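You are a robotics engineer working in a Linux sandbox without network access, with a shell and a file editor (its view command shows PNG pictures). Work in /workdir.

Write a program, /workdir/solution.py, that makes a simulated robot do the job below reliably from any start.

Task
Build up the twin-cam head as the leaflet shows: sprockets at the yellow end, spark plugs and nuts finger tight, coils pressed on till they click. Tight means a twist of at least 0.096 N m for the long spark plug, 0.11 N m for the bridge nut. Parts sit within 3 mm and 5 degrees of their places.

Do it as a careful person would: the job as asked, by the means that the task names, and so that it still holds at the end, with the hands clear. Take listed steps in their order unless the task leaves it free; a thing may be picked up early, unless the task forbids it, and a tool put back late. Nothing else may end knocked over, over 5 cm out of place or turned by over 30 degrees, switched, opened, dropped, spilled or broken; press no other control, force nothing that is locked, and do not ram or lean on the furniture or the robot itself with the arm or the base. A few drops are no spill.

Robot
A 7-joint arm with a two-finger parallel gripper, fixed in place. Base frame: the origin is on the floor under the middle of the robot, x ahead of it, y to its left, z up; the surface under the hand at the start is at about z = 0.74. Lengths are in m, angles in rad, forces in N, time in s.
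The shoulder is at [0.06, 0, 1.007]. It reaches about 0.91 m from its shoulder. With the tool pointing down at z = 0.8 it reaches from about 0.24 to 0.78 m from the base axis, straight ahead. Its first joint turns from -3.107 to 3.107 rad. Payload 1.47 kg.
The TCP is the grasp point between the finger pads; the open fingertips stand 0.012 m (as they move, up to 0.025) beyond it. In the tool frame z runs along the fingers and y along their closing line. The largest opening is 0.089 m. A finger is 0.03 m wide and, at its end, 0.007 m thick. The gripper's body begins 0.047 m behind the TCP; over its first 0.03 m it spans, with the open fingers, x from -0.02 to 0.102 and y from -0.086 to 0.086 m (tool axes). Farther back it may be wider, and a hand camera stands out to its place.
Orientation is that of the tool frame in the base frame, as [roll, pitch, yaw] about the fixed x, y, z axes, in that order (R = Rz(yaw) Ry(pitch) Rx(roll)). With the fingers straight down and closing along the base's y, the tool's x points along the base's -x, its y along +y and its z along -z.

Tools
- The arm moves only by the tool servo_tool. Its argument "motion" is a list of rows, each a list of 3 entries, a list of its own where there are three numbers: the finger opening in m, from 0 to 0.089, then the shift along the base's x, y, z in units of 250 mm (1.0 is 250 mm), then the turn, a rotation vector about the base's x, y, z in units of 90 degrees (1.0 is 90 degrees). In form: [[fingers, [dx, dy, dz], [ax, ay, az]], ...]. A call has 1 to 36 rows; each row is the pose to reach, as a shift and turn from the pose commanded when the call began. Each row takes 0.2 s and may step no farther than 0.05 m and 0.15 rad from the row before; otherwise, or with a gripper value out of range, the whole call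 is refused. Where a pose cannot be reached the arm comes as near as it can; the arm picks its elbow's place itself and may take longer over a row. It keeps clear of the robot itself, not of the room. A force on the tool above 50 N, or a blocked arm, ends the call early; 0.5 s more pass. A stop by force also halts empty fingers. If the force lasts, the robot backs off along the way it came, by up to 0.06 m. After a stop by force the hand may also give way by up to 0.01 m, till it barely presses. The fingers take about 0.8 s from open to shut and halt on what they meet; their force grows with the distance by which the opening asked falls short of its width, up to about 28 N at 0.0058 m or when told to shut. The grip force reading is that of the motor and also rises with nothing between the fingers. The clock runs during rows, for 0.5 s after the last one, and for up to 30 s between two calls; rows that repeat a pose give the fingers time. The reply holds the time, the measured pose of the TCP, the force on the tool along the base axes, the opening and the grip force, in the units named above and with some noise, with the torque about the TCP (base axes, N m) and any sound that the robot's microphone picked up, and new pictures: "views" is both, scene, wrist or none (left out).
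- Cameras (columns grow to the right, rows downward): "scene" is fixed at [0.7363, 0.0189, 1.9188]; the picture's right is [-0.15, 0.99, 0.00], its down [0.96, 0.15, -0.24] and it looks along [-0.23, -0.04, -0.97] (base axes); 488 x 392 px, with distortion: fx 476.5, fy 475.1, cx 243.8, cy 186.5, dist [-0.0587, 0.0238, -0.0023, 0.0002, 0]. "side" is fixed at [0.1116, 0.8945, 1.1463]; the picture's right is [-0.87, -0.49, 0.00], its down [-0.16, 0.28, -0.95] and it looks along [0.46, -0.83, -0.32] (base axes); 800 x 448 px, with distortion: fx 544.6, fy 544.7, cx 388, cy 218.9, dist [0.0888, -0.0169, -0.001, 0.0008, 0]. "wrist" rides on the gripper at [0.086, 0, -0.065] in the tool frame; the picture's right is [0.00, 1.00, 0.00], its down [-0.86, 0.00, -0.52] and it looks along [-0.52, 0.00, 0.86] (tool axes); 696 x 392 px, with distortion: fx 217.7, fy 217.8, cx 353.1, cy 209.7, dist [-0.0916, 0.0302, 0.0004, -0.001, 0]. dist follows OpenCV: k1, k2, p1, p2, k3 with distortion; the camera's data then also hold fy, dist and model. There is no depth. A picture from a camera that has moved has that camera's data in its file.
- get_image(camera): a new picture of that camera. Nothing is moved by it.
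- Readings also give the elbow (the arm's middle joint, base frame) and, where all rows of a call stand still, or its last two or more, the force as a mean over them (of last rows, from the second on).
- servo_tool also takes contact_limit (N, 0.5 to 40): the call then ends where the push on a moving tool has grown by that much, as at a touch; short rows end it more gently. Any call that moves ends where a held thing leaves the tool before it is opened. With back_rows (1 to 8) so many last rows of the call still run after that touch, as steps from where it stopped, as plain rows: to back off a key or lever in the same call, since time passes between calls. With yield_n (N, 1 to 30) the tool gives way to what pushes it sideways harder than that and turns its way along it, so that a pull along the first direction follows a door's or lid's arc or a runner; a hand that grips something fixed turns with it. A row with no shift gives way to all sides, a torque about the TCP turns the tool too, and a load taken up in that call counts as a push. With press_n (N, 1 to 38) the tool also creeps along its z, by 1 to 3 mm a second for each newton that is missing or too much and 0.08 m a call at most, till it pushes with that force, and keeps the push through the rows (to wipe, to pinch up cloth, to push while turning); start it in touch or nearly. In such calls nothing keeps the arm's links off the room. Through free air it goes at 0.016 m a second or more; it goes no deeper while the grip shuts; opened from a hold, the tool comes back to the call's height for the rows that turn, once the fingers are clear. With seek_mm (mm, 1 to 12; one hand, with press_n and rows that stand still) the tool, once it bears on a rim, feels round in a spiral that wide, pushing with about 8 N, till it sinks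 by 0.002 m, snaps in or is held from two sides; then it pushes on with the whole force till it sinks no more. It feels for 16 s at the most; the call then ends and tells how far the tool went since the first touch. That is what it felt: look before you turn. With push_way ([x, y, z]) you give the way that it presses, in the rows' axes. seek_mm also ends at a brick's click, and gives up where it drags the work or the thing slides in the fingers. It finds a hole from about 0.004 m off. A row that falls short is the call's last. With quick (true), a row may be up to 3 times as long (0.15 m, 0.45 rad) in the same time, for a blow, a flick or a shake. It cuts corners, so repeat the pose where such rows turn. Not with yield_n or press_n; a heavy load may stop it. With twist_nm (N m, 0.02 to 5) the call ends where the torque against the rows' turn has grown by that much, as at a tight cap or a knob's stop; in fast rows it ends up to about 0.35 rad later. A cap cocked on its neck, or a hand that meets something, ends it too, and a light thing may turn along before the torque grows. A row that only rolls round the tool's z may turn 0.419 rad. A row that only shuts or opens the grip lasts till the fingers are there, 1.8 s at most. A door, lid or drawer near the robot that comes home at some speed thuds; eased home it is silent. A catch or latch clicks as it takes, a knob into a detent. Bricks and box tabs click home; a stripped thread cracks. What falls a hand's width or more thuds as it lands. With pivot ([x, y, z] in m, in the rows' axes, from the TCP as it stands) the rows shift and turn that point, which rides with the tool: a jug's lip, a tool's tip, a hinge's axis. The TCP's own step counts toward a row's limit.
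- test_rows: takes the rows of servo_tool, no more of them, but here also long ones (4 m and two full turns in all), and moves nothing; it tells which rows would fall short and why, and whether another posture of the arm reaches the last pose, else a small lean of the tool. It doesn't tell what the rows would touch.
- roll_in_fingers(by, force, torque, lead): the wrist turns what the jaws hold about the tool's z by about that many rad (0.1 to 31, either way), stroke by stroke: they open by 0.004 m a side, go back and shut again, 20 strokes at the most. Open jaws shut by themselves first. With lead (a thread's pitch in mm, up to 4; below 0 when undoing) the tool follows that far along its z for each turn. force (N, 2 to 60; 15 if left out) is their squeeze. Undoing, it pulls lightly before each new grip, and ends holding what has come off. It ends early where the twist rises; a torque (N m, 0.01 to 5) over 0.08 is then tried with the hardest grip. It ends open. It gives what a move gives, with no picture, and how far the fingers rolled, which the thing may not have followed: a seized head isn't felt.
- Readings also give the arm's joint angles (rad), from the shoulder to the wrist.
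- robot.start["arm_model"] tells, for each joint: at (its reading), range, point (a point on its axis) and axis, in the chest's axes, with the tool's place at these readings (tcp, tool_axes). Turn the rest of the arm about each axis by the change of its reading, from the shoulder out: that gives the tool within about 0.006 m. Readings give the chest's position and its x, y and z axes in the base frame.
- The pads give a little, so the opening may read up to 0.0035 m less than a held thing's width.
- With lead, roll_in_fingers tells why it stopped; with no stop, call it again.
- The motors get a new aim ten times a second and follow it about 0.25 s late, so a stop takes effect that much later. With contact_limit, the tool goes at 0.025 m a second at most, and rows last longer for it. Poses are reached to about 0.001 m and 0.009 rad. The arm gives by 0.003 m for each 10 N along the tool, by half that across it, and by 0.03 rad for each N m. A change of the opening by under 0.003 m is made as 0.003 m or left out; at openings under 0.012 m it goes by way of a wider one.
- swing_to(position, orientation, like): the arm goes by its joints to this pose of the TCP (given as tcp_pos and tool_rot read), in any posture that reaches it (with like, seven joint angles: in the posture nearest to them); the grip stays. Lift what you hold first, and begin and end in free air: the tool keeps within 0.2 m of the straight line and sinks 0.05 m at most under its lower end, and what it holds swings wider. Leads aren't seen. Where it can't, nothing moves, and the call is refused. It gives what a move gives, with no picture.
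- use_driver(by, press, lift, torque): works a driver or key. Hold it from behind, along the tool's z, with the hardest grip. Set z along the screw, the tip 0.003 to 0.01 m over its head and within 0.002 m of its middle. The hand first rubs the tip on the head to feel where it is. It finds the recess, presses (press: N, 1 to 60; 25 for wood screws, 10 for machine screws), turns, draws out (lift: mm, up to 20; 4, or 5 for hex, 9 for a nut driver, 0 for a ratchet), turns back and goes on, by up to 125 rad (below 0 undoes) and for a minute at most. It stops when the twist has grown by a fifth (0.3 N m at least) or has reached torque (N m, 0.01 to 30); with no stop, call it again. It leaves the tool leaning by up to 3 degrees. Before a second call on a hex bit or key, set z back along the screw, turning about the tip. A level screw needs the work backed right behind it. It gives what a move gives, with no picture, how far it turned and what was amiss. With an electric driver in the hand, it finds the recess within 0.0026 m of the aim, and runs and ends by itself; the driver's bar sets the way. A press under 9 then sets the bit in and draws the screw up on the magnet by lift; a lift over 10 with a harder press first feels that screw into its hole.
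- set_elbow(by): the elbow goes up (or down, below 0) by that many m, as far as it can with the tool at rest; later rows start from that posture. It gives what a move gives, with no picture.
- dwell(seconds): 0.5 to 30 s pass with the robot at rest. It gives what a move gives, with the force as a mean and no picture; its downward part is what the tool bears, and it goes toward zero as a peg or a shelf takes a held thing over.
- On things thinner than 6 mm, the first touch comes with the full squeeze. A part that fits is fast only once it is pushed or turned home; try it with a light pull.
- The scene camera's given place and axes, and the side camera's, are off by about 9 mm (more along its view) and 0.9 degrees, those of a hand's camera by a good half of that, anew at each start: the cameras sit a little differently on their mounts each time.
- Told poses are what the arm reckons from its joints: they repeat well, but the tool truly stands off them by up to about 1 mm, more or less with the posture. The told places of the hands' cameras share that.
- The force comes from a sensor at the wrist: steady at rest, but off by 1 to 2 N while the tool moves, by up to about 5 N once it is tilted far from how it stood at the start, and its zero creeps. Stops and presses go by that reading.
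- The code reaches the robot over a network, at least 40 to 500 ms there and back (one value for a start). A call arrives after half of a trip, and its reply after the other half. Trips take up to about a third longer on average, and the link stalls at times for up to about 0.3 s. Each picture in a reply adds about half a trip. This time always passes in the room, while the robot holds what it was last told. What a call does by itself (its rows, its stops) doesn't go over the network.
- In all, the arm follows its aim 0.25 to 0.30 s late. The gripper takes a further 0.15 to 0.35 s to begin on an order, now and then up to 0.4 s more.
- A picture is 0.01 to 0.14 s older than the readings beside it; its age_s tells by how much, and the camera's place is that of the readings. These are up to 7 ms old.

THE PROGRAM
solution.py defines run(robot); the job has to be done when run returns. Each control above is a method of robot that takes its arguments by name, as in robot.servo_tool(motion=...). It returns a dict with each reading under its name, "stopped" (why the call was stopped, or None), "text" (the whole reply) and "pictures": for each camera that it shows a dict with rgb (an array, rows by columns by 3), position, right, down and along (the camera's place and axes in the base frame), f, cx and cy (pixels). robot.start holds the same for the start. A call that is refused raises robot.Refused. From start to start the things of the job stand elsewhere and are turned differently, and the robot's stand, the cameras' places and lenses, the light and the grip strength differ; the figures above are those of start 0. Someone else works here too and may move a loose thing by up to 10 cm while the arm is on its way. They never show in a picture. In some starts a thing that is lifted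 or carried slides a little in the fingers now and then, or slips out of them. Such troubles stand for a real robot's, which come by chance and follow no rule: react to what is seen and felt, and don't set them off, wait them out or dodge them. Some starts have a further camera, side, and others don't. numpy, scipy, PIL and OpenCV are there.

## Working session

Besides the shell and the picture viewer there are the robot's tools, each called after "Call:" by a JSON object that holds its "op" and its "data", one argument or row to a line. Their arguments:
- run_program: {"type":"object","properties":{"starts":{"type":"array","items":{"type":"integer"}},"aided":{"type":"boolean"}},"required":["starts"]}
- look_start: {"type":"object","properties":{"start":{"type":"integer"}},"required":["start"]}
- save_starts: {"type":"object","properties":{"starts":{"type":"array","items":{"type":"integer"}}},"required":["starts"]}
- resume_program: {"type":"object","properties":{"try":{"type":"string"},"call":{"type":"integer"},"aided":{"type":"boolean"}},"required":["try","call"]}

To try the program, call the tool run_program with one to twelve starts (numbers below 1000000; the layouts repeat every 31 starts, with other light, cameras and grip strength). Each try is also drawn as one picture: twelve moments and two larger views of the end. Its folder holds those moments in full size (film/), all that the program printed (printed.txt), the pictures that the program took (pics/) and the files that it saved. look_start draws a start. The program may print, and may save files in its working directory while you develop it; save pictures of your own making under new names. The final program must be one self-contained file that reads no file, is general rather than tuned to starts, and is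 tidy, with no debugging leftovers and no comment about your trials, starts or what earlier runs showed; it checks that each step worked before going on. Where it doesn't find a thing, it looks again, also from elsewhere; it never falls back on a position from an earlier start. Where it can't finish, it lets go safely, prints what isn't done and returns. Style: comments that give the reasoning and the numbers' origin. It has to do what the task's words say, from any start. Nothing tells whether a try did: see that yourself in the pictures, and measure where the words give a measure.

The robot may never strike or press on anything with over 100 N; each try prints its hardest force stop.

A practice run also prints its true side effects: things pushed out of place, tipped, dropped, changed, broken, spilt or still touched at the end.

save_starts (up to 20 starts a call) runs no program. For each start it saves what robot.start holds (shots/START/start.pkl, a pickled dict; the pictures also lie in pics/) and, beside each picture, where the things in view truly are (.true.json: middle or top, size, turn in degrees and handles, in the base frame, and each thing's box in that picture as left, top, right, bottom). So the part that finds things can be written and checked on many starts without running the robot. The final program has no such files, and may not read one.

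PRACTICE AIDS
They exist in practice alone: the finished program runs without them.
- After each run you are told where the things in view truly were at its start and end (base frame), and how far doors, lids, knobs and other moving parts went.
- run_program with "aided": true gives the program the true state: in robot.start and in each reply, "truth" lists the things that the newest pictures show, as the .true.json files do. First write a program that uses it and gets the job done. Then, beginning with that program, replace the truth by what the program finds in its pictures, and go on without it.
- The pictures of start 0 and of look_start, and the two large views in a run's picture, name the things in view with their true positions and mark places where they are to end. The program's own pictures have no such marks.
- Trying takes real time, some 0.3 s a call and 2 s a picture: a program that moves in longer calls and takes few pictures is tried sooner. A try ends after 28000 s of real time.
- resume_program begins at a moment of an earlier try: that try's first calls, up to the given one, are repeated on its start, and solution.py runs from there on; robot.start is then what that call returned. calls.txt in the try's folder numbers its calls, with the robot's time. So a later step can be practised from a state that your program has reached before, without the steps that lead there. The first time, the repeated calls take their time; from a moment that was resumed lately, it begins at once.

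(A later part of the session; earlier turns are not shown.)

```bash
cd /workdir && cat dev.py lg.sh build.sh wrapper.py mock.py; grep -n "fill 19" runs/018_start1/log.txt; wc -l runs/018_start1/log.txt
```

```text
"""development harness: logs views and fits"""
import sys,pickle,time,traceback
sys.path.insert(0,'/workdir')
import numpy as np, core, cv2
from core import *
np.set_printoptions(precision=4,suppress=True,linewidth=170)
LOG=dict(views=[],fits=[]); F=None
def log(*a):
    print(*a,file=F,flush=True)
def caller():
    f=sys._getframe(2)
    while f.f_code.co_name in('look','move','g','look_at','<listcomp>','travel','look_round'): f=f.f_back
    return f.f_code.co_name
def kindname(kind):
    n=[n for n,v in vars(core).items() if v is kind]
    return n[0] if n else 'F_'+[n for n,v in vars(core).items() if v is kind.part][0]
def kind_of(name): return FALLEN[getattr(core,name[2:])] if name[:2]=='F_' else getattr(core,name)
def install(robot):
    global F
    F=open('log.txt','w')
    look0=Arm.view
    def look(self):
        v=look0(self); v.index=len(LOG['views']); p=dict(self.reply['pictures']['wrist']); p['rgb']=cv2.imencode('.png',p['rgb'])[1]
        LOG['views'].append(dict(pic=p,tool=v.tool,gap=v.gap,truth=self.reply.get('truth'),time=self.reply['time'],q=self.reply['joint angles'],who=caller(),error=self.eye.error.copy()))
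        log('  look',v.index,caller(),round(self.reply['time']),v.tool[:3,3],'q',np.round(self.reply['joint angles'],2)); return v
    Arm.view=look
    fit0=core.fit
    def fit(kind,T,views,loose=None,axes=None,obstacles=(),**k):
        k.update(loose=loose,axes=axes,obstacles=obstacles)
        T2,share=fit0(kind,T,views,**k); f=sys._getframe(1)
        while f.f_code.co_name in('matched','<genexpr>','<listcomp>','g'): f=f.f_back
        who=f.f_code.co_name
        LOG['fits'].append(dict(kind=kindname(kind),T0=T.copy(),T=T2.copy(),views=[v.index for v in views],share=share,who=who,k={a:b for a,b in k.items() if a!='carried'},error=views[0].eye.error.copy()))
        if who not in('take_stock','examine','check_grip') or who=='examine' and share>.4: log('  fit',len(LOG['fits'])-1,who,kind.name,[v.index for v in views],T2[:3,3],'d',np.round((T2-T)[:3,3]*1000,1),np.round(spin(T,T2)/DEG,1),'share',round(share,2))
        return T2,share
    core.fit=fit
    note0=Arm.note
    def note(self,r):
        if r['stopped'] or 'out of reach' in r['text'] or 'heard' in r['text']:
            log('  stop',sys._getframe(3).f_code.co_name,round(r['time']),r['tcp_pos'],'F',r['wrist_force'],'g',r['finger_gap'],r['stopped'],extra(r))
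        elif sys._getframe(3).f_code.co_name=='screw': log('   stroke',round(r['time']),r['tcp_pos'],'F',r['wrist_force'],'T',r['ft_torque'],'g',r['finger_gap'],'q7',r['joint angles'][6])
        return note0(self,r)
    Arm.note=note
    sw=robot.swing_to
    def swing_to(**k):
        try: return sw(**k)
        except robot.Refused as e: log('  REFUSED',e,np.round(k['position'],3),np.round(k['like'],2)); raise
    robot.swing_to=swing_to
def extra(o):
    return [l[:200] for l in o['text'].split('\n') if l.split(':')[0] not in ('time','tcp_pos','tool_rot','wrist_force','ft_torque','finger_gap','grasp_force','joint angles','elbow','chest position','chest axes',"joints allow a turn about the tool's z of") and not (o['stopped'] and o['stopped'] in l)]
def save():
    pickle.dump(LOG,open('log.pkl','wb'))
def load(run):
    L=pickle.load(open(f'/workdir/runs/{run}/log.pkl','rb')); eye=Eye(); eye.doubt=.004; eye.error=L['fits'][-1]['error']
    class Lazy(dict):
        def __missing__(s,i):
            d=L['views'][i]; p=dict(d['pic']); p['rgb']=cv2.imdecode(p['rgb'],1); v=View(p,d['tool'],d['gap'],eye); v.index=i; v.truth=d['truth']; s[i]=v; return v
    return L,Lazy(),eye
def offline(run,views=range(10)):
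    L,V,eye=load(run)
    class FakeArm: pass
    a=FakeArm(); a.eye=eye; a.gap=.089; a.tool=V[0].tool; b=Builder(a)
    T=[f for f in L['fits'] if f['who']=='calibrate'][-1]['T']; b.table=T[2,3]-.08
    b.head=Thing(HEAD,b.yellow_end_first(T,[V[i] for i in range(10)]))
    if views: b.take_stock([V[i] for i in views])
    return b,L,V
def show(th): return f"{kindname(th.kind)} {np.round(th.pose[:3,3],4)} z{np.round(th.pose[:3,2],2)} x{np.round(th.pose[:3,0],2)}"+(f' seat {SEATS.index(th.seat)}' if th.seat else '')
def trace(cls,*names):
    for n in names:
        def wrapit(f,n=n):
            def g(self,*a,**k):
                t=time.time(); arm=getattr(self,'arm',self); lab=''
                if a and isinstance(a[0],Seat): lab=f'{SEATS.index(a[0])} {a[0].part.name}'
                if a and isinstance(a[0],Thing): lab=show(a[0])
                if n=='search': lab=a[0].name+' '+(show(a[1]) if len(a)>1 else '')
                if n=='put_down': lab=f'{np.round(a[0][:3,3],3)} z{np.round(a[0][:3,2],2)}'
                if n=='take': T=a[0].pose@a[1].tool; lab+=f' hand{np.round(T[:3,2],2)} twist {twist(T)/DEG:.0f} mounts {a[1].mounts}'
                if n in('fill','take','free_hand','put_down','search','examine'): log('>>',n,lab,round(arm.reply['time']))
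                if n=='check_grip': before=self.grip
                try: r=f(self,*a,**k)
                except (Trouble,Missing) as e:
                    if not getattr(e,'shown',0): log('!! TROUBLE',n,e,round(arm.reply['time'])); e.shown=1
                    raise
                if n=='take_stock':
                    for th in self.things: log('   ',th.kind.name,th.pose[:3,3],round(heading(th.pose@inv(th.kind.stance))/DEG))
                if n=='check_grip':
                    fs=LOG['fits'][-7:]; D=self.grip.tool@inv(before.tool)
                    log('   grip',fs[0]['views'],[round(x['share'],2) for x in fs],'d',np.round((fs[0]['T']-fs[0]['T0'])[:3,3]*1000,1),np.round(norm(spin(fs[0]['T'],fs[0]['T0']))/DEG,1),'' if self.grip is before else f'CHANGED {np.round(D[:3,3]*1000,1)} {np.round(spin(pose(),D)/DEG,1)}')
                if n=='examine': log('   found',show(a[0]))
                if n=='calibrate': log('eye',arm.eye.error,'table',round(self.table,4),'head',self.head.pose[:3,3],round(heading(self.head.pose)/DEG,2))
                if n in('shut','insert','screw','stay') and (n!='stay' or 'press_n' in k): log('  ',n,k or '',arm.tool[:3,3],'gap',arm.gap,'F',arm.reply['wrist_force'],'T',arm.reply['ft_torque'],round(a[0].rolled,2) if n=='screw' else '',extra(arm.reply))
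                if n=='fill': log('   real',round(time.time()-t)); LOG.setdefault('states',[]).append([(kindname(t.kind),t.pose.copy(),t.seat and SEATS.index(t.seat)) for t in self.things])
                return r
            return g
        setattr(cls,n,wrapit(getattr(cls,n)))
def main(robot,job=None):
    install(robot); trace(Builder,'fill','bring','finish','take','free_hand','put_down','take_stock','calibrate','insert','screw','search','examine','check_grip'); trace(Arm,'shut','stay')
    try: (job or core.run)(robot)
    except Exception: log(traceback.format_exc()); raise
    finally: save()
#!/bin/bash
# lg.sh run from to
sed -n "${2:-1},${3:-\$}p" runs/$1/log.txt | sed -e 's/ q \[.*//' -e "s/stopped in row [0-9]*: the force on the tool changed.*/touch/" -e "s/'mean force: [^]]*]'//" -e 's/  */ /g' | grep -v "look [0-9]* sweep" | cut -c1-200
#!/bin/sh
cd /workdir && cat src/[a-z]_*.py > core.py
import sys; sys.path.insert(0,'/workdir')
import dev
def run(robot): dev.main(robot)
"""kinematic smoke test: no physics, vision stubbed"""
import sys,os,random; os.makedirs('/tmp/mock',exist_ok=True); os.chdir('/tmp/mock'); sys.path.insert(0,'/workdir')
import dev; from dev import *
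run_name=sys.argv[1]; slip=float(sys.argv[2]) if len(sys.argv)>2 else 0
b0,L,V=offline(run_name); pic=dict(L['views'][0]['pic']); pic['rgb']=cv2.imdecode(pic['rgb'],1)
random.seed(int(sys.argv[3]) if len(sys.argv)>3 else 0)
class Robot:
    class Refused(Exception): pass
    def __init__(s): s.T=V[0].tool.copy(); s.gap=.089; s.t=0; s.width=0; s.b=None; s.start=s.reply()
    def reply(s,stopped=None,text='',**k):
        C=s.T@CAMERA; p=dict(pic,position=C[:3,3].tolist(),right=C[:3,0],down=C[:3,1],along=C[:3,2])
        return dict(time=s.t,tcp_pos=np.round(s.T[:3,3],5).tolist(),tool_rot=Rotation.from_matrix(s.T[:3,:3]).as_euler('xyz').tolist(),wrist_force=[0,0,0],ft_torque=[0,0,0],finger_gap=s.gap,stopped=stopped,text=text+(stopped or ''),pictures=dict(wrist=p),**{'joint angles':posture(s.T)},**k)
    def servo_tool(s,motion,views=None,contact_limit=None,quick=False,press_n=None,**k):
        assert 1<=len(motion)<=36,len(motion)
        T0=s.T.copy(); last=T0; who=[sys._getframe(i).f_code.co_name for i in range(1,7)]
        for g,d,r in motion:
            assert 0<=g<=.089,g
            T=pose(rotation=np.array(r)*np.pi/2)@T0; T[:3,3]=T0[:3,3]+np.array(d)*.25; w=spin(last,T); f=3 if quick else 1
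            assert apart(T,last)<=.05*f+1e-9 and norm(w)<=.15*f+1e-9 or apart(T,last)<1e-4 and norm(w)<.419 and abs(unit(w)@T[:3,2])>.999,(apart(T,last),norm(w),who)
            last=T; s.t+=.2; s.gap=g if g>0 else s.width
            if overreach(T) and not contact_limit: log('  (overreach)',who[2:5],T[:3,3])
        s.T=last; s.t+=.7
        if s.b.arm.holding and 'move' in who and random.random()<slip:
            s.gap=0; return s.reply('the held thing left the tool')
        if contact_limit and ('insert' in who or 'press_on' in who or 'put_down' in who): s.T=raised(s.T,6 if 'put_down' not in who else 4); return s.reply('touch')
        return s.reply(text='heard: snap' if press_n and press_n>20 else '')
    def swing_to(s,position,orientation,like):
        s.T=pose(position,Rotation.from_euler('xyz',orientation).as_rotvec()); s.t+=3; return s.reply()
    def roll_in_fingers(s,by,lead,torque):
        assert .1<=by<=31; s.gap=s.width+.008; s.n=getattr(s,'n',0)+by; hit=s.n>2; s.n*=not hit
        return s.reply('torque' if hit else None,**{'fingers rolled':by})
robot=Robot()
def survey(self):
    robot.b=self; self.table,self.head,self.things,self.plan,self.mat=b0.table,b0.head,b0.things,b0.plan,b0.mat
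Builder.survey=survey
core.fit=lambda kind,T,views,**k:(T.copy(),.9)
core.turned_to_connector=core.turned_to_shim=lambda T,v:T
take0=Builder.take
def take(self,th,grip,views): robot.width=grip.width*MM; return take0(self,th,grip,views)
Builder.take=take
screw0=Builder.screw
def screw(self,th): robot.width=.012; return screw0(self,th)
Builder.screw=screw
def suspects(self,part,last):
    T=pose((.45+random.random()*.1,-.5+random.random()*.05,.76),Z*random.random()*6)@random.choice(FALLEN[part].stances)
    yield [self.rested(Thing(FALLEN[part],T),self.relief())]
Finder.suspects=suspects
ex0=Finder.examine
def examine(self,th,views,is_known=True):
    if not th.seat and not self.is_over_head(th):     # falls to its nearest rest
        lv=th.level; th.pose=pose(lv[:3,3],Z*heading(lv))@inv(lv)@th.pose; th.pose=self.rested(th,self.relief(th)).pose
    return ex0(self,th,views,True)
Finder.examine=examine
Finder.sightings=lambda *a,**k:[]
dev.save=lambda:0
t=time.time(); dev.main(robot); print('sim',round(robot.t),'real',round(time.time()-t))
624:>> fill 19 coil 2204
764 runs/018_start1/log.txt
```

```bash
cd /workdir && sed -n '624,764p' runs/018_start1/log.txt | sed -e "s/stopped in row [0-9]*: the force on the tool changed.*/touch/" -e 's/  */ /g' | cut -c1-330
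```

```text
>> fill 19 coil 2204
 look 150 locate 2213 [ 0.2986 -0.3563 0.8347] q [-1.04 -0.02 0.07 2.82 0.02 -0.2 -0.01]
 look 151 locate 2217 [ 0.3308 -0.3775 0.8359] q [-1.9 0.27 1.02 2.29 -0.67 0.73 0.52]
 look 152 locate 2221 [ 0.2765 -0.3392 0.8029] q [-2.79 0.76 1.39 2.78 -3.06 0.58 2.49]
 fit 339 locate coil [150, 151, 152] [ 0.3202 -0.3909 0.7548] d [-0.3 0.1 0.2] [-3.8 2.5 0.9] share 0.89
>> take COIL [ 0.3202 -0.3909 0.7548] z[-0.53 -0.85 0.06] x[ 0.84 -0.51 0.17] hand[ 0.3 0.48 -0.83] twist -117 mounts True 2221
 stop move 2224 [0.2774, -0.3397, 0.868] F [0.5, 0.4, 0.7] g 0.089 None ['out of reach, approached as far as the arm can: row 4 (row 4: joint 1 at its end (1 is at the shoulder); short by 0.015 m and 0.0 rad)']
 REFUSED it found no way there; nothing moved [ 0.276 -0.339 1.031] [-1.15 -0.74 0. 2.98 0. -0.08 0.26]
 stop move 2225 [0.2772, -0.3401, 0.869] F [0.7, 0.3, 0.5] g 0.089 None ['out of reach, approached as far as the arm can: row 1 (row 1: joint 1 at its end (1 is at the shoulder); short by 0.032 m and 0.0 rad)']
!! TROUBLE take the arm fell short 2225
>> free_hand 2225
 stop move 2226 [0.2773, -0.3402, 0.8699] F [0.5, 0.3, 0.7] g 0.089 None ['out of reach, approached as far as the arm can: row 1 (row 1: joint 1 at its end (1 is at the shoulder); short by 0.019 m and 0.0 rad)']
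 REFUSED it found no way there; nothing moved [ 0.277 -0.34 1.031] [-1.15 -0.73 0. 2.98 0. -0.09 0.26]
 stop move 2227 [0.2787, -0.3403, 0.871] F [0.6, 0.3, 0.8] g 0.089 None ['out of reach, approached as far as the arm can: row 1 (row 1: joint 1 at its end (1 is at the shoulder); short by 0.031 m and 0.0 rad)']
!! TROUBLE bring the arm fell short 2227
>> free_hand 2227
>> search coil COIL [ 0.3202 -0.3909 0.7548] z[-0.53 -0.85 0.06] x[ 0.84 -0.51 0.17] 2227
 stop move 2228 [0.2787, -0.3403, 0.872] F [0.5, 0.3, 0.9] g 0.089 None ['out of reach, approached as far as the arm can: row 1 (row 1: joint 1 at its end (1 is at the shoulder); short by 0.019 m and 0.0 rad)']
 REFUSED it found no way there; nothing moved [ 0.279 -0.34 1.031] [-1.14 -0.73 0. 2.98 0. -0.09 0.26]
 stop move 2230 [0.2795, -0.3412, 0.873] F [0.7, 0.4, 0.7] g 0.089 None ['out of reach, approached as far as the arm can: row 1 (row 1: joint 1 at its end (1 is at the shoulder); short by 0.031 m and 0.0 rad)']
!! TROUBLE search the arm fell short 2230
>> free_hand 2230
>> search coil 2230
 stop move 2231 [0.2794, -0.3412, 0.874] F [0.4, 0.4, 0.6] g 0.089 None ['out of reach, approached as far as the arm can: row 1 (row 1: joint 1 at its end (1 is at the shoulder); short by 0.019 m and 0.0 rad)']
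 REFUSED it found no way there; nothing moved [ 0.28 -0.341 1.031] [-1.14 -0.72 0. 2.98 0. -0.09 0.26]
 stop move 2232 [0.2806, -0.3418, 0.8752] F [0.5, 0.3, 0.8] g 0.089 None ['out of reach, approached as far as the arm can: row 1 (row 1: joint 1 at its end (1 is at the shoulder); short by 0.03 m and 0.0 rad)']
!! TROUBLE search the arm fell short 2232
>> free_hand 2232
>> search coil 2232
 stop move 2233 [0.2807, -0.3417, 0.8761] F [0.3, 0.4, 0.8] g 0.089 None ['out of reach, approached as far as the arm can: row 1 (row 1: joint 1 at its end (1 is at the shoulder); short by 0.019 m and 0.0 rad)']
 look 153 look_over 2244 [ 0.4984 -0.0336 0.9614] q [ 0.13 -0.21 -0.4 2.36 0.58 0.89 -1.63]
 fit 340 look_over head [153] [0.5208 0.0006 0.8211] d [ 0.5 0.2 -0. ] [ 0. 0. -0.3] share 0.64
 look 154 search 2249 [ 0.4068 -0.0372 0.9324] q [-0.26 -0.75 0.23 2.98 0.38 0.37 -0.26]
>> examine F_COIL [ 0.4464 -0.0413 0.8329] z[0. 1. 0.] x[-0. -0. 1.] 2249
 look 155 examine 2253 [ 0.3896 -0.0187 0.8904] q [-0.22 -0.65 0.07 3.01 -1.95 0.12 1.49]
 look 156 examine 2263 [ 0.3916 -0.0565 0.8941] q [ 0.05 -0.68 -0.19 3.05 1.34 0.15 -0.95]
 look 157 examine 2270 [ 0.4249 -0.0375 0.9134] q [-0.11 -0.48 0.01 2.76 -0.04 0.56 0.03]
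!! TROUBLE examine the coil is not where it was expected 2270
 look 158 search 2275 [0.4053 0.0111 0.9325] q [ 0.02 -0.76 0.02 3. 0.02 0.36 -0.01]
>> examine F_COIL [0.4454 0.0109 0.8329] z[0. 1. 0.] x[-0. -0. 1.] 2275
 look 159 examine 2280 [0.3901 0.0286 0.8926] q [ 0.12 -0.68 -0.1 3.05 -1.64 0.27 1.14]
 look 160 examine 2289 [ 0.3899 -0.0083 0.8915] q [ 0.03 -0.68 0.03 3.05 1.71 0.21 -1.22]
 look 161 examine 2297 [0.4433 0.0099 0.9156] q [ 0.02 -0.26 -0. 2.49 0.01 0.86 -0.01]
!! TROUBLE examine the coil is not where it was expected 2297
 look 162 search 2306 [ 0.4404 -0.0461 0.9876] q [-0.08 -0.42 0.21 2.48 -0.53 1. 1.6 ]
>> examine F_COIL [ 0.4546 -0.0839 0.8876] z[0.22 0.98 0. ] x[-0. -0. 1.] 2306
 look 163 examine 2311 [ 0.4138 -0.049 0.9521] q [ 0.04 -0.72 -0.04 2.9 -0.94 0.56 0.59]
 look 164 examine 2318 [ 0.4003 -0.0961 0.9498] q [-0.07 -0.82 -0.36 3.01 0.47 0.31 -0.25]
 look 165 examine 2322 [ 0.4544 -0.0755 0.9712] q [-0.28 -0.28 0.13 2.33 -0.07 1.02 0.05]
!! TROUBLE examine the coil is not where it was expected 2322
 look 166 sweep 2328 [ 0.3617 -0.4475 1.0511] q [-0.94 -0.16 -0.04 2.18 -0.01 0.57 0. ]
 look 167 sweep 2332 [ 0.5365 -0.2528 1.0506] q [-0.55 -0.16 0.06 2.18 0.02 0.58 -0.01]
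 look 168 sweep 2336 [0.5997 0.0003 1.0507] q [-0. -0.16 0. 2.19 -0. 0.57 0.01]
 look 169 sweep 2339 [0.5365 0.2533 1.0512] q [ 0.43 -0.16 0.05 2.18 0.01 0.57 -0. ]
 look 170 sweep 2342 [0.3617 0.4474 1.051 ] q [ 0.93 -0.16 0.05 2.19 0.02 0.57 -0.01]
 look 171 sweep 2345 [0.2681 0.3603 1.0636] q [ 0.99 -0.45 0.05 2.29 0.03 1. -0.02]
 look 172 sweep 2348 [0.421 0.2086 1.0638] q [ 0.7 -0.45 -0.14 2.28 -0.08 1.01 0.06]
 look 173 sweep 2352 [ 0.4761 -0.0001 1.0633] q [ 0.42 -0.48 -0.34 2.29 -0.21 1.02 0.17]
 look 174 sweep 2356 [ 0.4205 -0.2079 1.064 ] q [ 0.13 -0.53 -0.52 2.28 -0.35 1.05 0.28]
 look 175 sweep 2359 [ 0.2684 -0.3611 1.0636] q [-0.16 -0.62 -0.7 2.26 -0.5 1.11 0.4 ]
 look 176 search 2364 [ 0.2982 -0.3559 0.8565] q [-0.41 -0.11 -0.78 2.71 -1.08 -0.04 0.87]
>> examine COIL [ 0.3211 -0.3895 0.7571] z[-0.55 -0.83 0. ] x[0. 0. 1.] 2364
 look 177 examine 2367 [ 0.2993 -0.3935 0.8374] q [ 0.79 -0.36 -1.9 2.36 -0.15 0.57 0.05]
 look 178 examine 2372 [ 0.3137 -0.3769 0.8392] q [ 0.74 -0.37 -1.75 2.41 -0.65 0.56 -0.72]
 look 179 examine 2377 [ 0.2769 -0.3382 0.8058] q [ 1.19 -0.76 -2.33 2.95 -0.01 -1.25 -0.33]
 fit 371 examine coil [176, 177, 178, 179] [ 0.3198 -0.391 0.7546] d [-0.7 -1.3 -1.1] [ 0.2 -0.1 0.5] share 0.89
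 found F_COIL [ 0.3198 -0.391 0.7546] z[-0.53 -0.85 0.05] x[ 0.84 -0.52 0.17]
 look 180 locate 2381 [ 0.2979 -0.3566 0.8341] q [ 0.95 0.04 -2.04 2.8 -0.43 -0.2 0.35]
>> examine F_COIL [ 0.3198 -0.391 0.7546] z[-0.53 -0.85 0.05] x[ 0.84 -0.52 0.17] 2381
 look 181 examine 2385 [ 0.2984 -0.3933 0.838 ] q [ 0.62 -0.71 -1.72 2.33 -0.71 0.7 0.45]
 look 182 examine 2390 [ 0.3132 -0.3767 0.8392] q [ 0.68 -0.75 -1.62 2.36 -1.08 0.85 -0.44]
 look 183 examine 2395 [ 0.277 -0.3369 0.8062] q [ 0.17 -1.3 -1.89 2.83 -2.86 0.7 1.74]
 fit 373 examine coil [180, 181, 182, 183] [ 0.3198 -0.3912 0.7546] d [-0.2 -2.1 -1.2] [-0. 0.1 1. ] share 0.87
 fit 375 examine coil [180, 181, 182, 183] [ 0.3198 -0.3912 0.7546] d [ 0. -0.2 -0.1] [-0.2 0.1 0.1] share 0.87
 found F_COIL [ 0.3198 -0.3912 0.7546] z[-0.53 -0.85 0.05] x[ 0.84 -0.51 0.17]
>> take F_COIL [ 0.3198 -0.3912 0.7546] z[-0.53 -0.85 0.05] x[ 0.84 -0.51 0.17] hand[-0.03 -0.04 -1. ] twist 65 mounts False 2395
 look 184 take 2409 [ 0.3192 -0.392 0.8359] q [-0.89 0.18 -0.08 2.24 -0.06 0.7 1.21]
 fit 376 take coil [184] [ 0.3198 -0.3913 0.7549] d [ 0. -0.1 0.3] [ 0.9 -0.5 0.2] share 0.88
 fit 377 take coil [180, 181, 182, 183, 184] [ 0.3198 -0.3912 0.7546] d [0. 0. 0.] [ 0.2 -0.1 0.1] share 0.87
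 shut [ 0.3174 -0.3946 0.776 ] gap 0.0221 F [0.0, 0.2, 0.7] T [-0.08, 0.03, -0.02] ['mean force: [-0.09, 0.45, 0.75]']
>> put_down [ 0.401 -0.469 0.759] z[-0.99 0.16 -0. ] 2415
 look 185 carry 2421 [ 0.3959 -0.4679 0.792 ] q [-0.82 0.57 -0.14 1.78 0.11 0.79 2.28]
 look 186 locate 2434 [ 0.3775 -0.4362 0.835 ] q [-1.08 0.26 0.07 2.41 -0.4 -0.07 0.33]
>> examine F_COIL [ 0.4015 -0.4691 0.756 ] z[-0.99 0.16 0. ] x[-0.15 -0.97 0.17] 2434
 look 187 examine 2437 [ 0.3551 -0.4518 0.8226] q [-2.19 0.66 1.02 2.4 -0.36 -0.08 0.18]
 look 188 examine 2440 [ 0.4136 -0.4564 0.839 ] q [-1.35 0.53 0.57 1.82 -0.63 0.88 0.44]
 look 189 examine 2445 [ 0.3831 -0.4466 0.8346] q [-1.86 0.45 0.86 2.22 -0.74 0.31 -0.77]
 fit 378 examine coil [186, 187, 188, 189] [ 0.4031 -0.4696 0.7548] d [-0.9 0.3 -1. ] [0.1 0.3 0.5] share 0.83
 fit 379 examine coil [186, 187, 188, 189] [ 0.4027 -0.4694 0.755 ] d [-1.3 0.5 -0.8] [1.6 9.9 1.3] share 0.42
 fit 380 examine coil [186, 187, 188, 189] [ 0.403 -0.4696 0.7548] d [ 1.5 -0.6 -1.1] [ 0.5 3. -0. ] share 0.83
 found F_COIL [ 0.403 -0.4696 0.7548] z[-0.99 0.16 0.06] x[-0.14 -0.97 0.17]
>> take F_COIL [ 0.403 -0.4696 0.7548] z[-0.99 0.16 0.06] x[-0.14 -0.97 0.17] hand[ 0.67 -0.11 -0.73] twist -36 mounts True 2445
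 look 190 take 2452 [ 0.3655 -0.4639 0.8172] q [-2.29 0.91 1.12 2.25 -0.48 0.16 -0.86]
 fit 381 take coil [190] [ 0.402 -0.4695 0.7551] d [-0.9 0.1 0.3] [-0.3 -2.3 0.3] share 0.93
 fit 382 take coil [186, 187, 188, 189, 190] [ 0.4029 -0.4696 0.7548] d [-0.1 0. -0. ] [-0. -0. 0.1] share 0.84
 shut [ 0.4061 -0.4698 0.773 ] gap 0.0221 F [0.8, 0.4, 1.3] T [-0.04, 0.23, -0.07] ['mean force: [0.31, 0.76, 1.22]']
 look 191 carry 2472 [ 0.5173 -0.0579 0.9462] q [-1.61 0.38 1.27 2.08 0.43 1.14 1.18]
 grip [191] [np.float64(0.52), np.float64(0.54), np.float64(0.56), np.float64(0.58), np.float64(0.52), np.float64(0.58), np.float64(0.42)] d [-0.1 -0.1 0.4] 0.5 
 stop feel 2477 [0.5171, -0.0585, 0.893] F [-0.5, 0.5, 1.6] g 0.0221 touch
 insert [ 0.5171 -0.0585 0.893 ] gap 0.0346 F [0.3, 0.5, 0.8] T [-0.09, 0.05, -0.02] ['mean force: [0.11, 0.54, 0.92]']
 look 192 line_up 2490 [ 0.4479 -0.0444 0.9622] q [-0.42 -0.67 0.38 2.89 2.4 0.37 -1.66]
 look 193 line_up 2498 [ 0.4463 -0.0271 0.9568] q [-0.03 -0.18 0.13 3.15 0.26 -1.02 -0.51]
 fit 390 line_up coil [192, 193] [ 0.5201 -0.0397 0.8954] d [-0.2 0.7 -0.2] [ 0.5 -0.5 -0. ] share 0.62
 fit 391 adopt coil [192, 193] [ 0.5203 -0.0394 0.8955] d [0.2 0.3 0.1] [-0.5 0.4 2.3] share 0.72
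 fit 392 adopt coil [192, 193] [ 0.5203 -0.0394 0.8955] d [-0. 0. 0.] [-0. 0. -0.1] share 0.72
 look 194 line_up 2524 [ 0.4478 -0.0442 0.961 ] q [-0.41 -0.66 0.37 2.89 2.42 0.37 -1.68]
 look 195 line_up 2532 [ 0.4467 -0.0281 0.9568] q [-0.05 -0.17 0.14 3.15 0.26 -1.03 -0.51]
 fit 393 line_up coil [194, 195] [ 0.5198 -0.0396 0.8956] d [-0.4 -0.2 -0.1] [-0.1 0.1 -0. ] share 0.66
 fit 394 adopt coil [194, 195] [ 0.5198 -0.0397 0.8956] d [-0. -0.1 -0. ] [ 0.1 -0. 3.1] share 0.66
 fit 395 adopt coil [194, 195] [ 0.5197 -0.0397 0.8958] d [-0. -0. 0.2] [0. 0. 0.1] share 0.63
 look 196 line_up 2557 [ 0.4486 -0.0438 0.9615] q [ 1.03 -0.87 -1.03 3.11 0.56 -0.82 -0.4 ]
 look 197 line_up 2561 [ 0.4469 -0.0276 0.9565] q [ 1.15 -0.27 -0.97 3.13 0.45 -1.12 -0.78]
 fit 396 line_up coil [196, 197] [ 0.5198 -0.0395 0.895 ] d [-0.9 0.1 -0.6] [-0.1 0.2 -0. ] share 0.66
 fit 397 adopt coil [196, 197] [ 0.5198 -0.0394 0.895 ] d [-0. 0. -0.1] [-0.1 -0.1 4.2] share 0.65
 fit 398 adopt coil [196, 197] [ 0.5199 -0.0394 0.8947] d [ 0.1 0. -0.2] [-0. 0.1 0.1] share 0.65
 look 198 line_up 2591 [ 0.4488 -0.0441 0.9613] q [ 0.18 -0.34 -0.59 3.13 -0.42 -0.78 0.58]
 look 199 line_up 2595 [ 0.4466 -0.0274 0.957 ] q [ 0.07 -0.18 0.05 3.15 0.28 -1.02 -0.53]
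 fit 399 line_up coil [198, 199] [ 0.5199 -0.0393 0.8948] d [-0.6 0.1 -1.2] [ 0.1 -0. 0. ] share 0.67
 fit 400 adopt coil [198, 199] [ 0.5199 -0.0393 0.895 ] d [-0. 0. 0.2] [-0.1 -0. 2.1] share 0.67
 fit 401 adopt coil [198, 199] [ 0.52 -0.0394 0.8947] d [ 0.1 -0.1 -0.3] [0.1 0.1 1.5] share 0.68
!! TROUBLE finish the coil does not line up 2610
>> free_hand 2610
 look 200 line_up 2618 [ 0.449 -0.0432 0.9609] q [-0.38 -0.65 0.34 2.88 2.44 0.36 -1.71]
 look 201 line_up 2625 [ 0.4464 -0.028 0.9569] q [-0.04 -0.18 0.13 3.15 0.26 -1.02 -0.51]
 fit 402 line_up coil [200, 201] [ 0.5196 -0.0393 0.896 ] d [-0.6 0.3 0.1] [-0.2 -0. -0. ] share 0.67
 fit 403 adopt coil [200, 201] [ 0.5196 -0.0393 0.8963] d [-0.1 0. 0.3] [-0.1 -0.1 1.1] share 0.66
 fit 404 adopt coil [200, 201] [ 0.5195 -0.0393 0.8964] d [-0. -0. 0.] [ 0. 0. -0.] share 0.66
 stop feel 2633 [0.5204, -0.0396, 0.9662] F [-0.4, 0.7, 1.6] g 0.0 touch
 stay {'press_n': 15} [ 0.5213 -0.0396 0.9662] gap 0.0 F [-2.8, 1.1, 15.2] T [-0.02, 0.26, -0.01] ['mean force: [-2.48, 0.97, 13.04]']
 stay {'press_n': 23} [ 0.5221 -0.0399 0.9661] gap 0.0 F [-4.6, 1.2, 22.2] T [0.03, 0.37, -0.02] ['mean force: [-4.53, 1.25, 21.47]']
 stop stay 2640 [0.5219, -0.04, 0.9653] F [-10.1, 1.5, 31.5] g 0.0 None ['mean force: [-8.72, 1.7, 29.86]', 'heard: snap']
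 stay {'press_n': 31} [ 0.5219 -0.04 0.9653] gap 0.0 F [-10.1, 1.5, 31.5] T [0.06, 0.67, -0.01] ['mean force: [-8.72, 1.7, 29.86]', 'heard: snap']
 look 202 line_up 2648 [ 0.4488 -0.0433 0.9613] q [ 1.01 -0.84 -1.01 3.11 0.54 -0.81 -0.35]
 look 203 line_up 2652 [ 0.4467 -0.0282 0.9567] q [ 1.06 -0.26 -0.9 3.13 0.43 -1.1 -0.76]
 fit 405 line_up coil [202, 203] [ 0.5203 -0.0392 0.8941] d [ 0.7 0.1 -2.3] [ 0. 0.1 -0. ] share 0.7
 fit 406 adopt coil [202, 203] [ 0.5202 -0.0392 0.8941] d [-0. 0.1 0. ] [-0.1 -0. 0.5] share 0.67
 fit 407 adopt coil [202, 203] [ 0.5202 -0.0392 0.894 ] d [ 0. 0. -0.1] [ 0. 0. -0.1] share 0.69
 look 204 look_over 2656 [0.4795 0.0009 1.0207] q [ 1.38 -0.43 -1. 2.11 2.4 -0.85 -2.42]
 fit 408 look_over head [204] [0.521 0.0006 0.8211] d [ 0.8 0.2 -0.1] [ 0. 0. -0.9] share 0.45
 real 404
>> free_hand 2656
```

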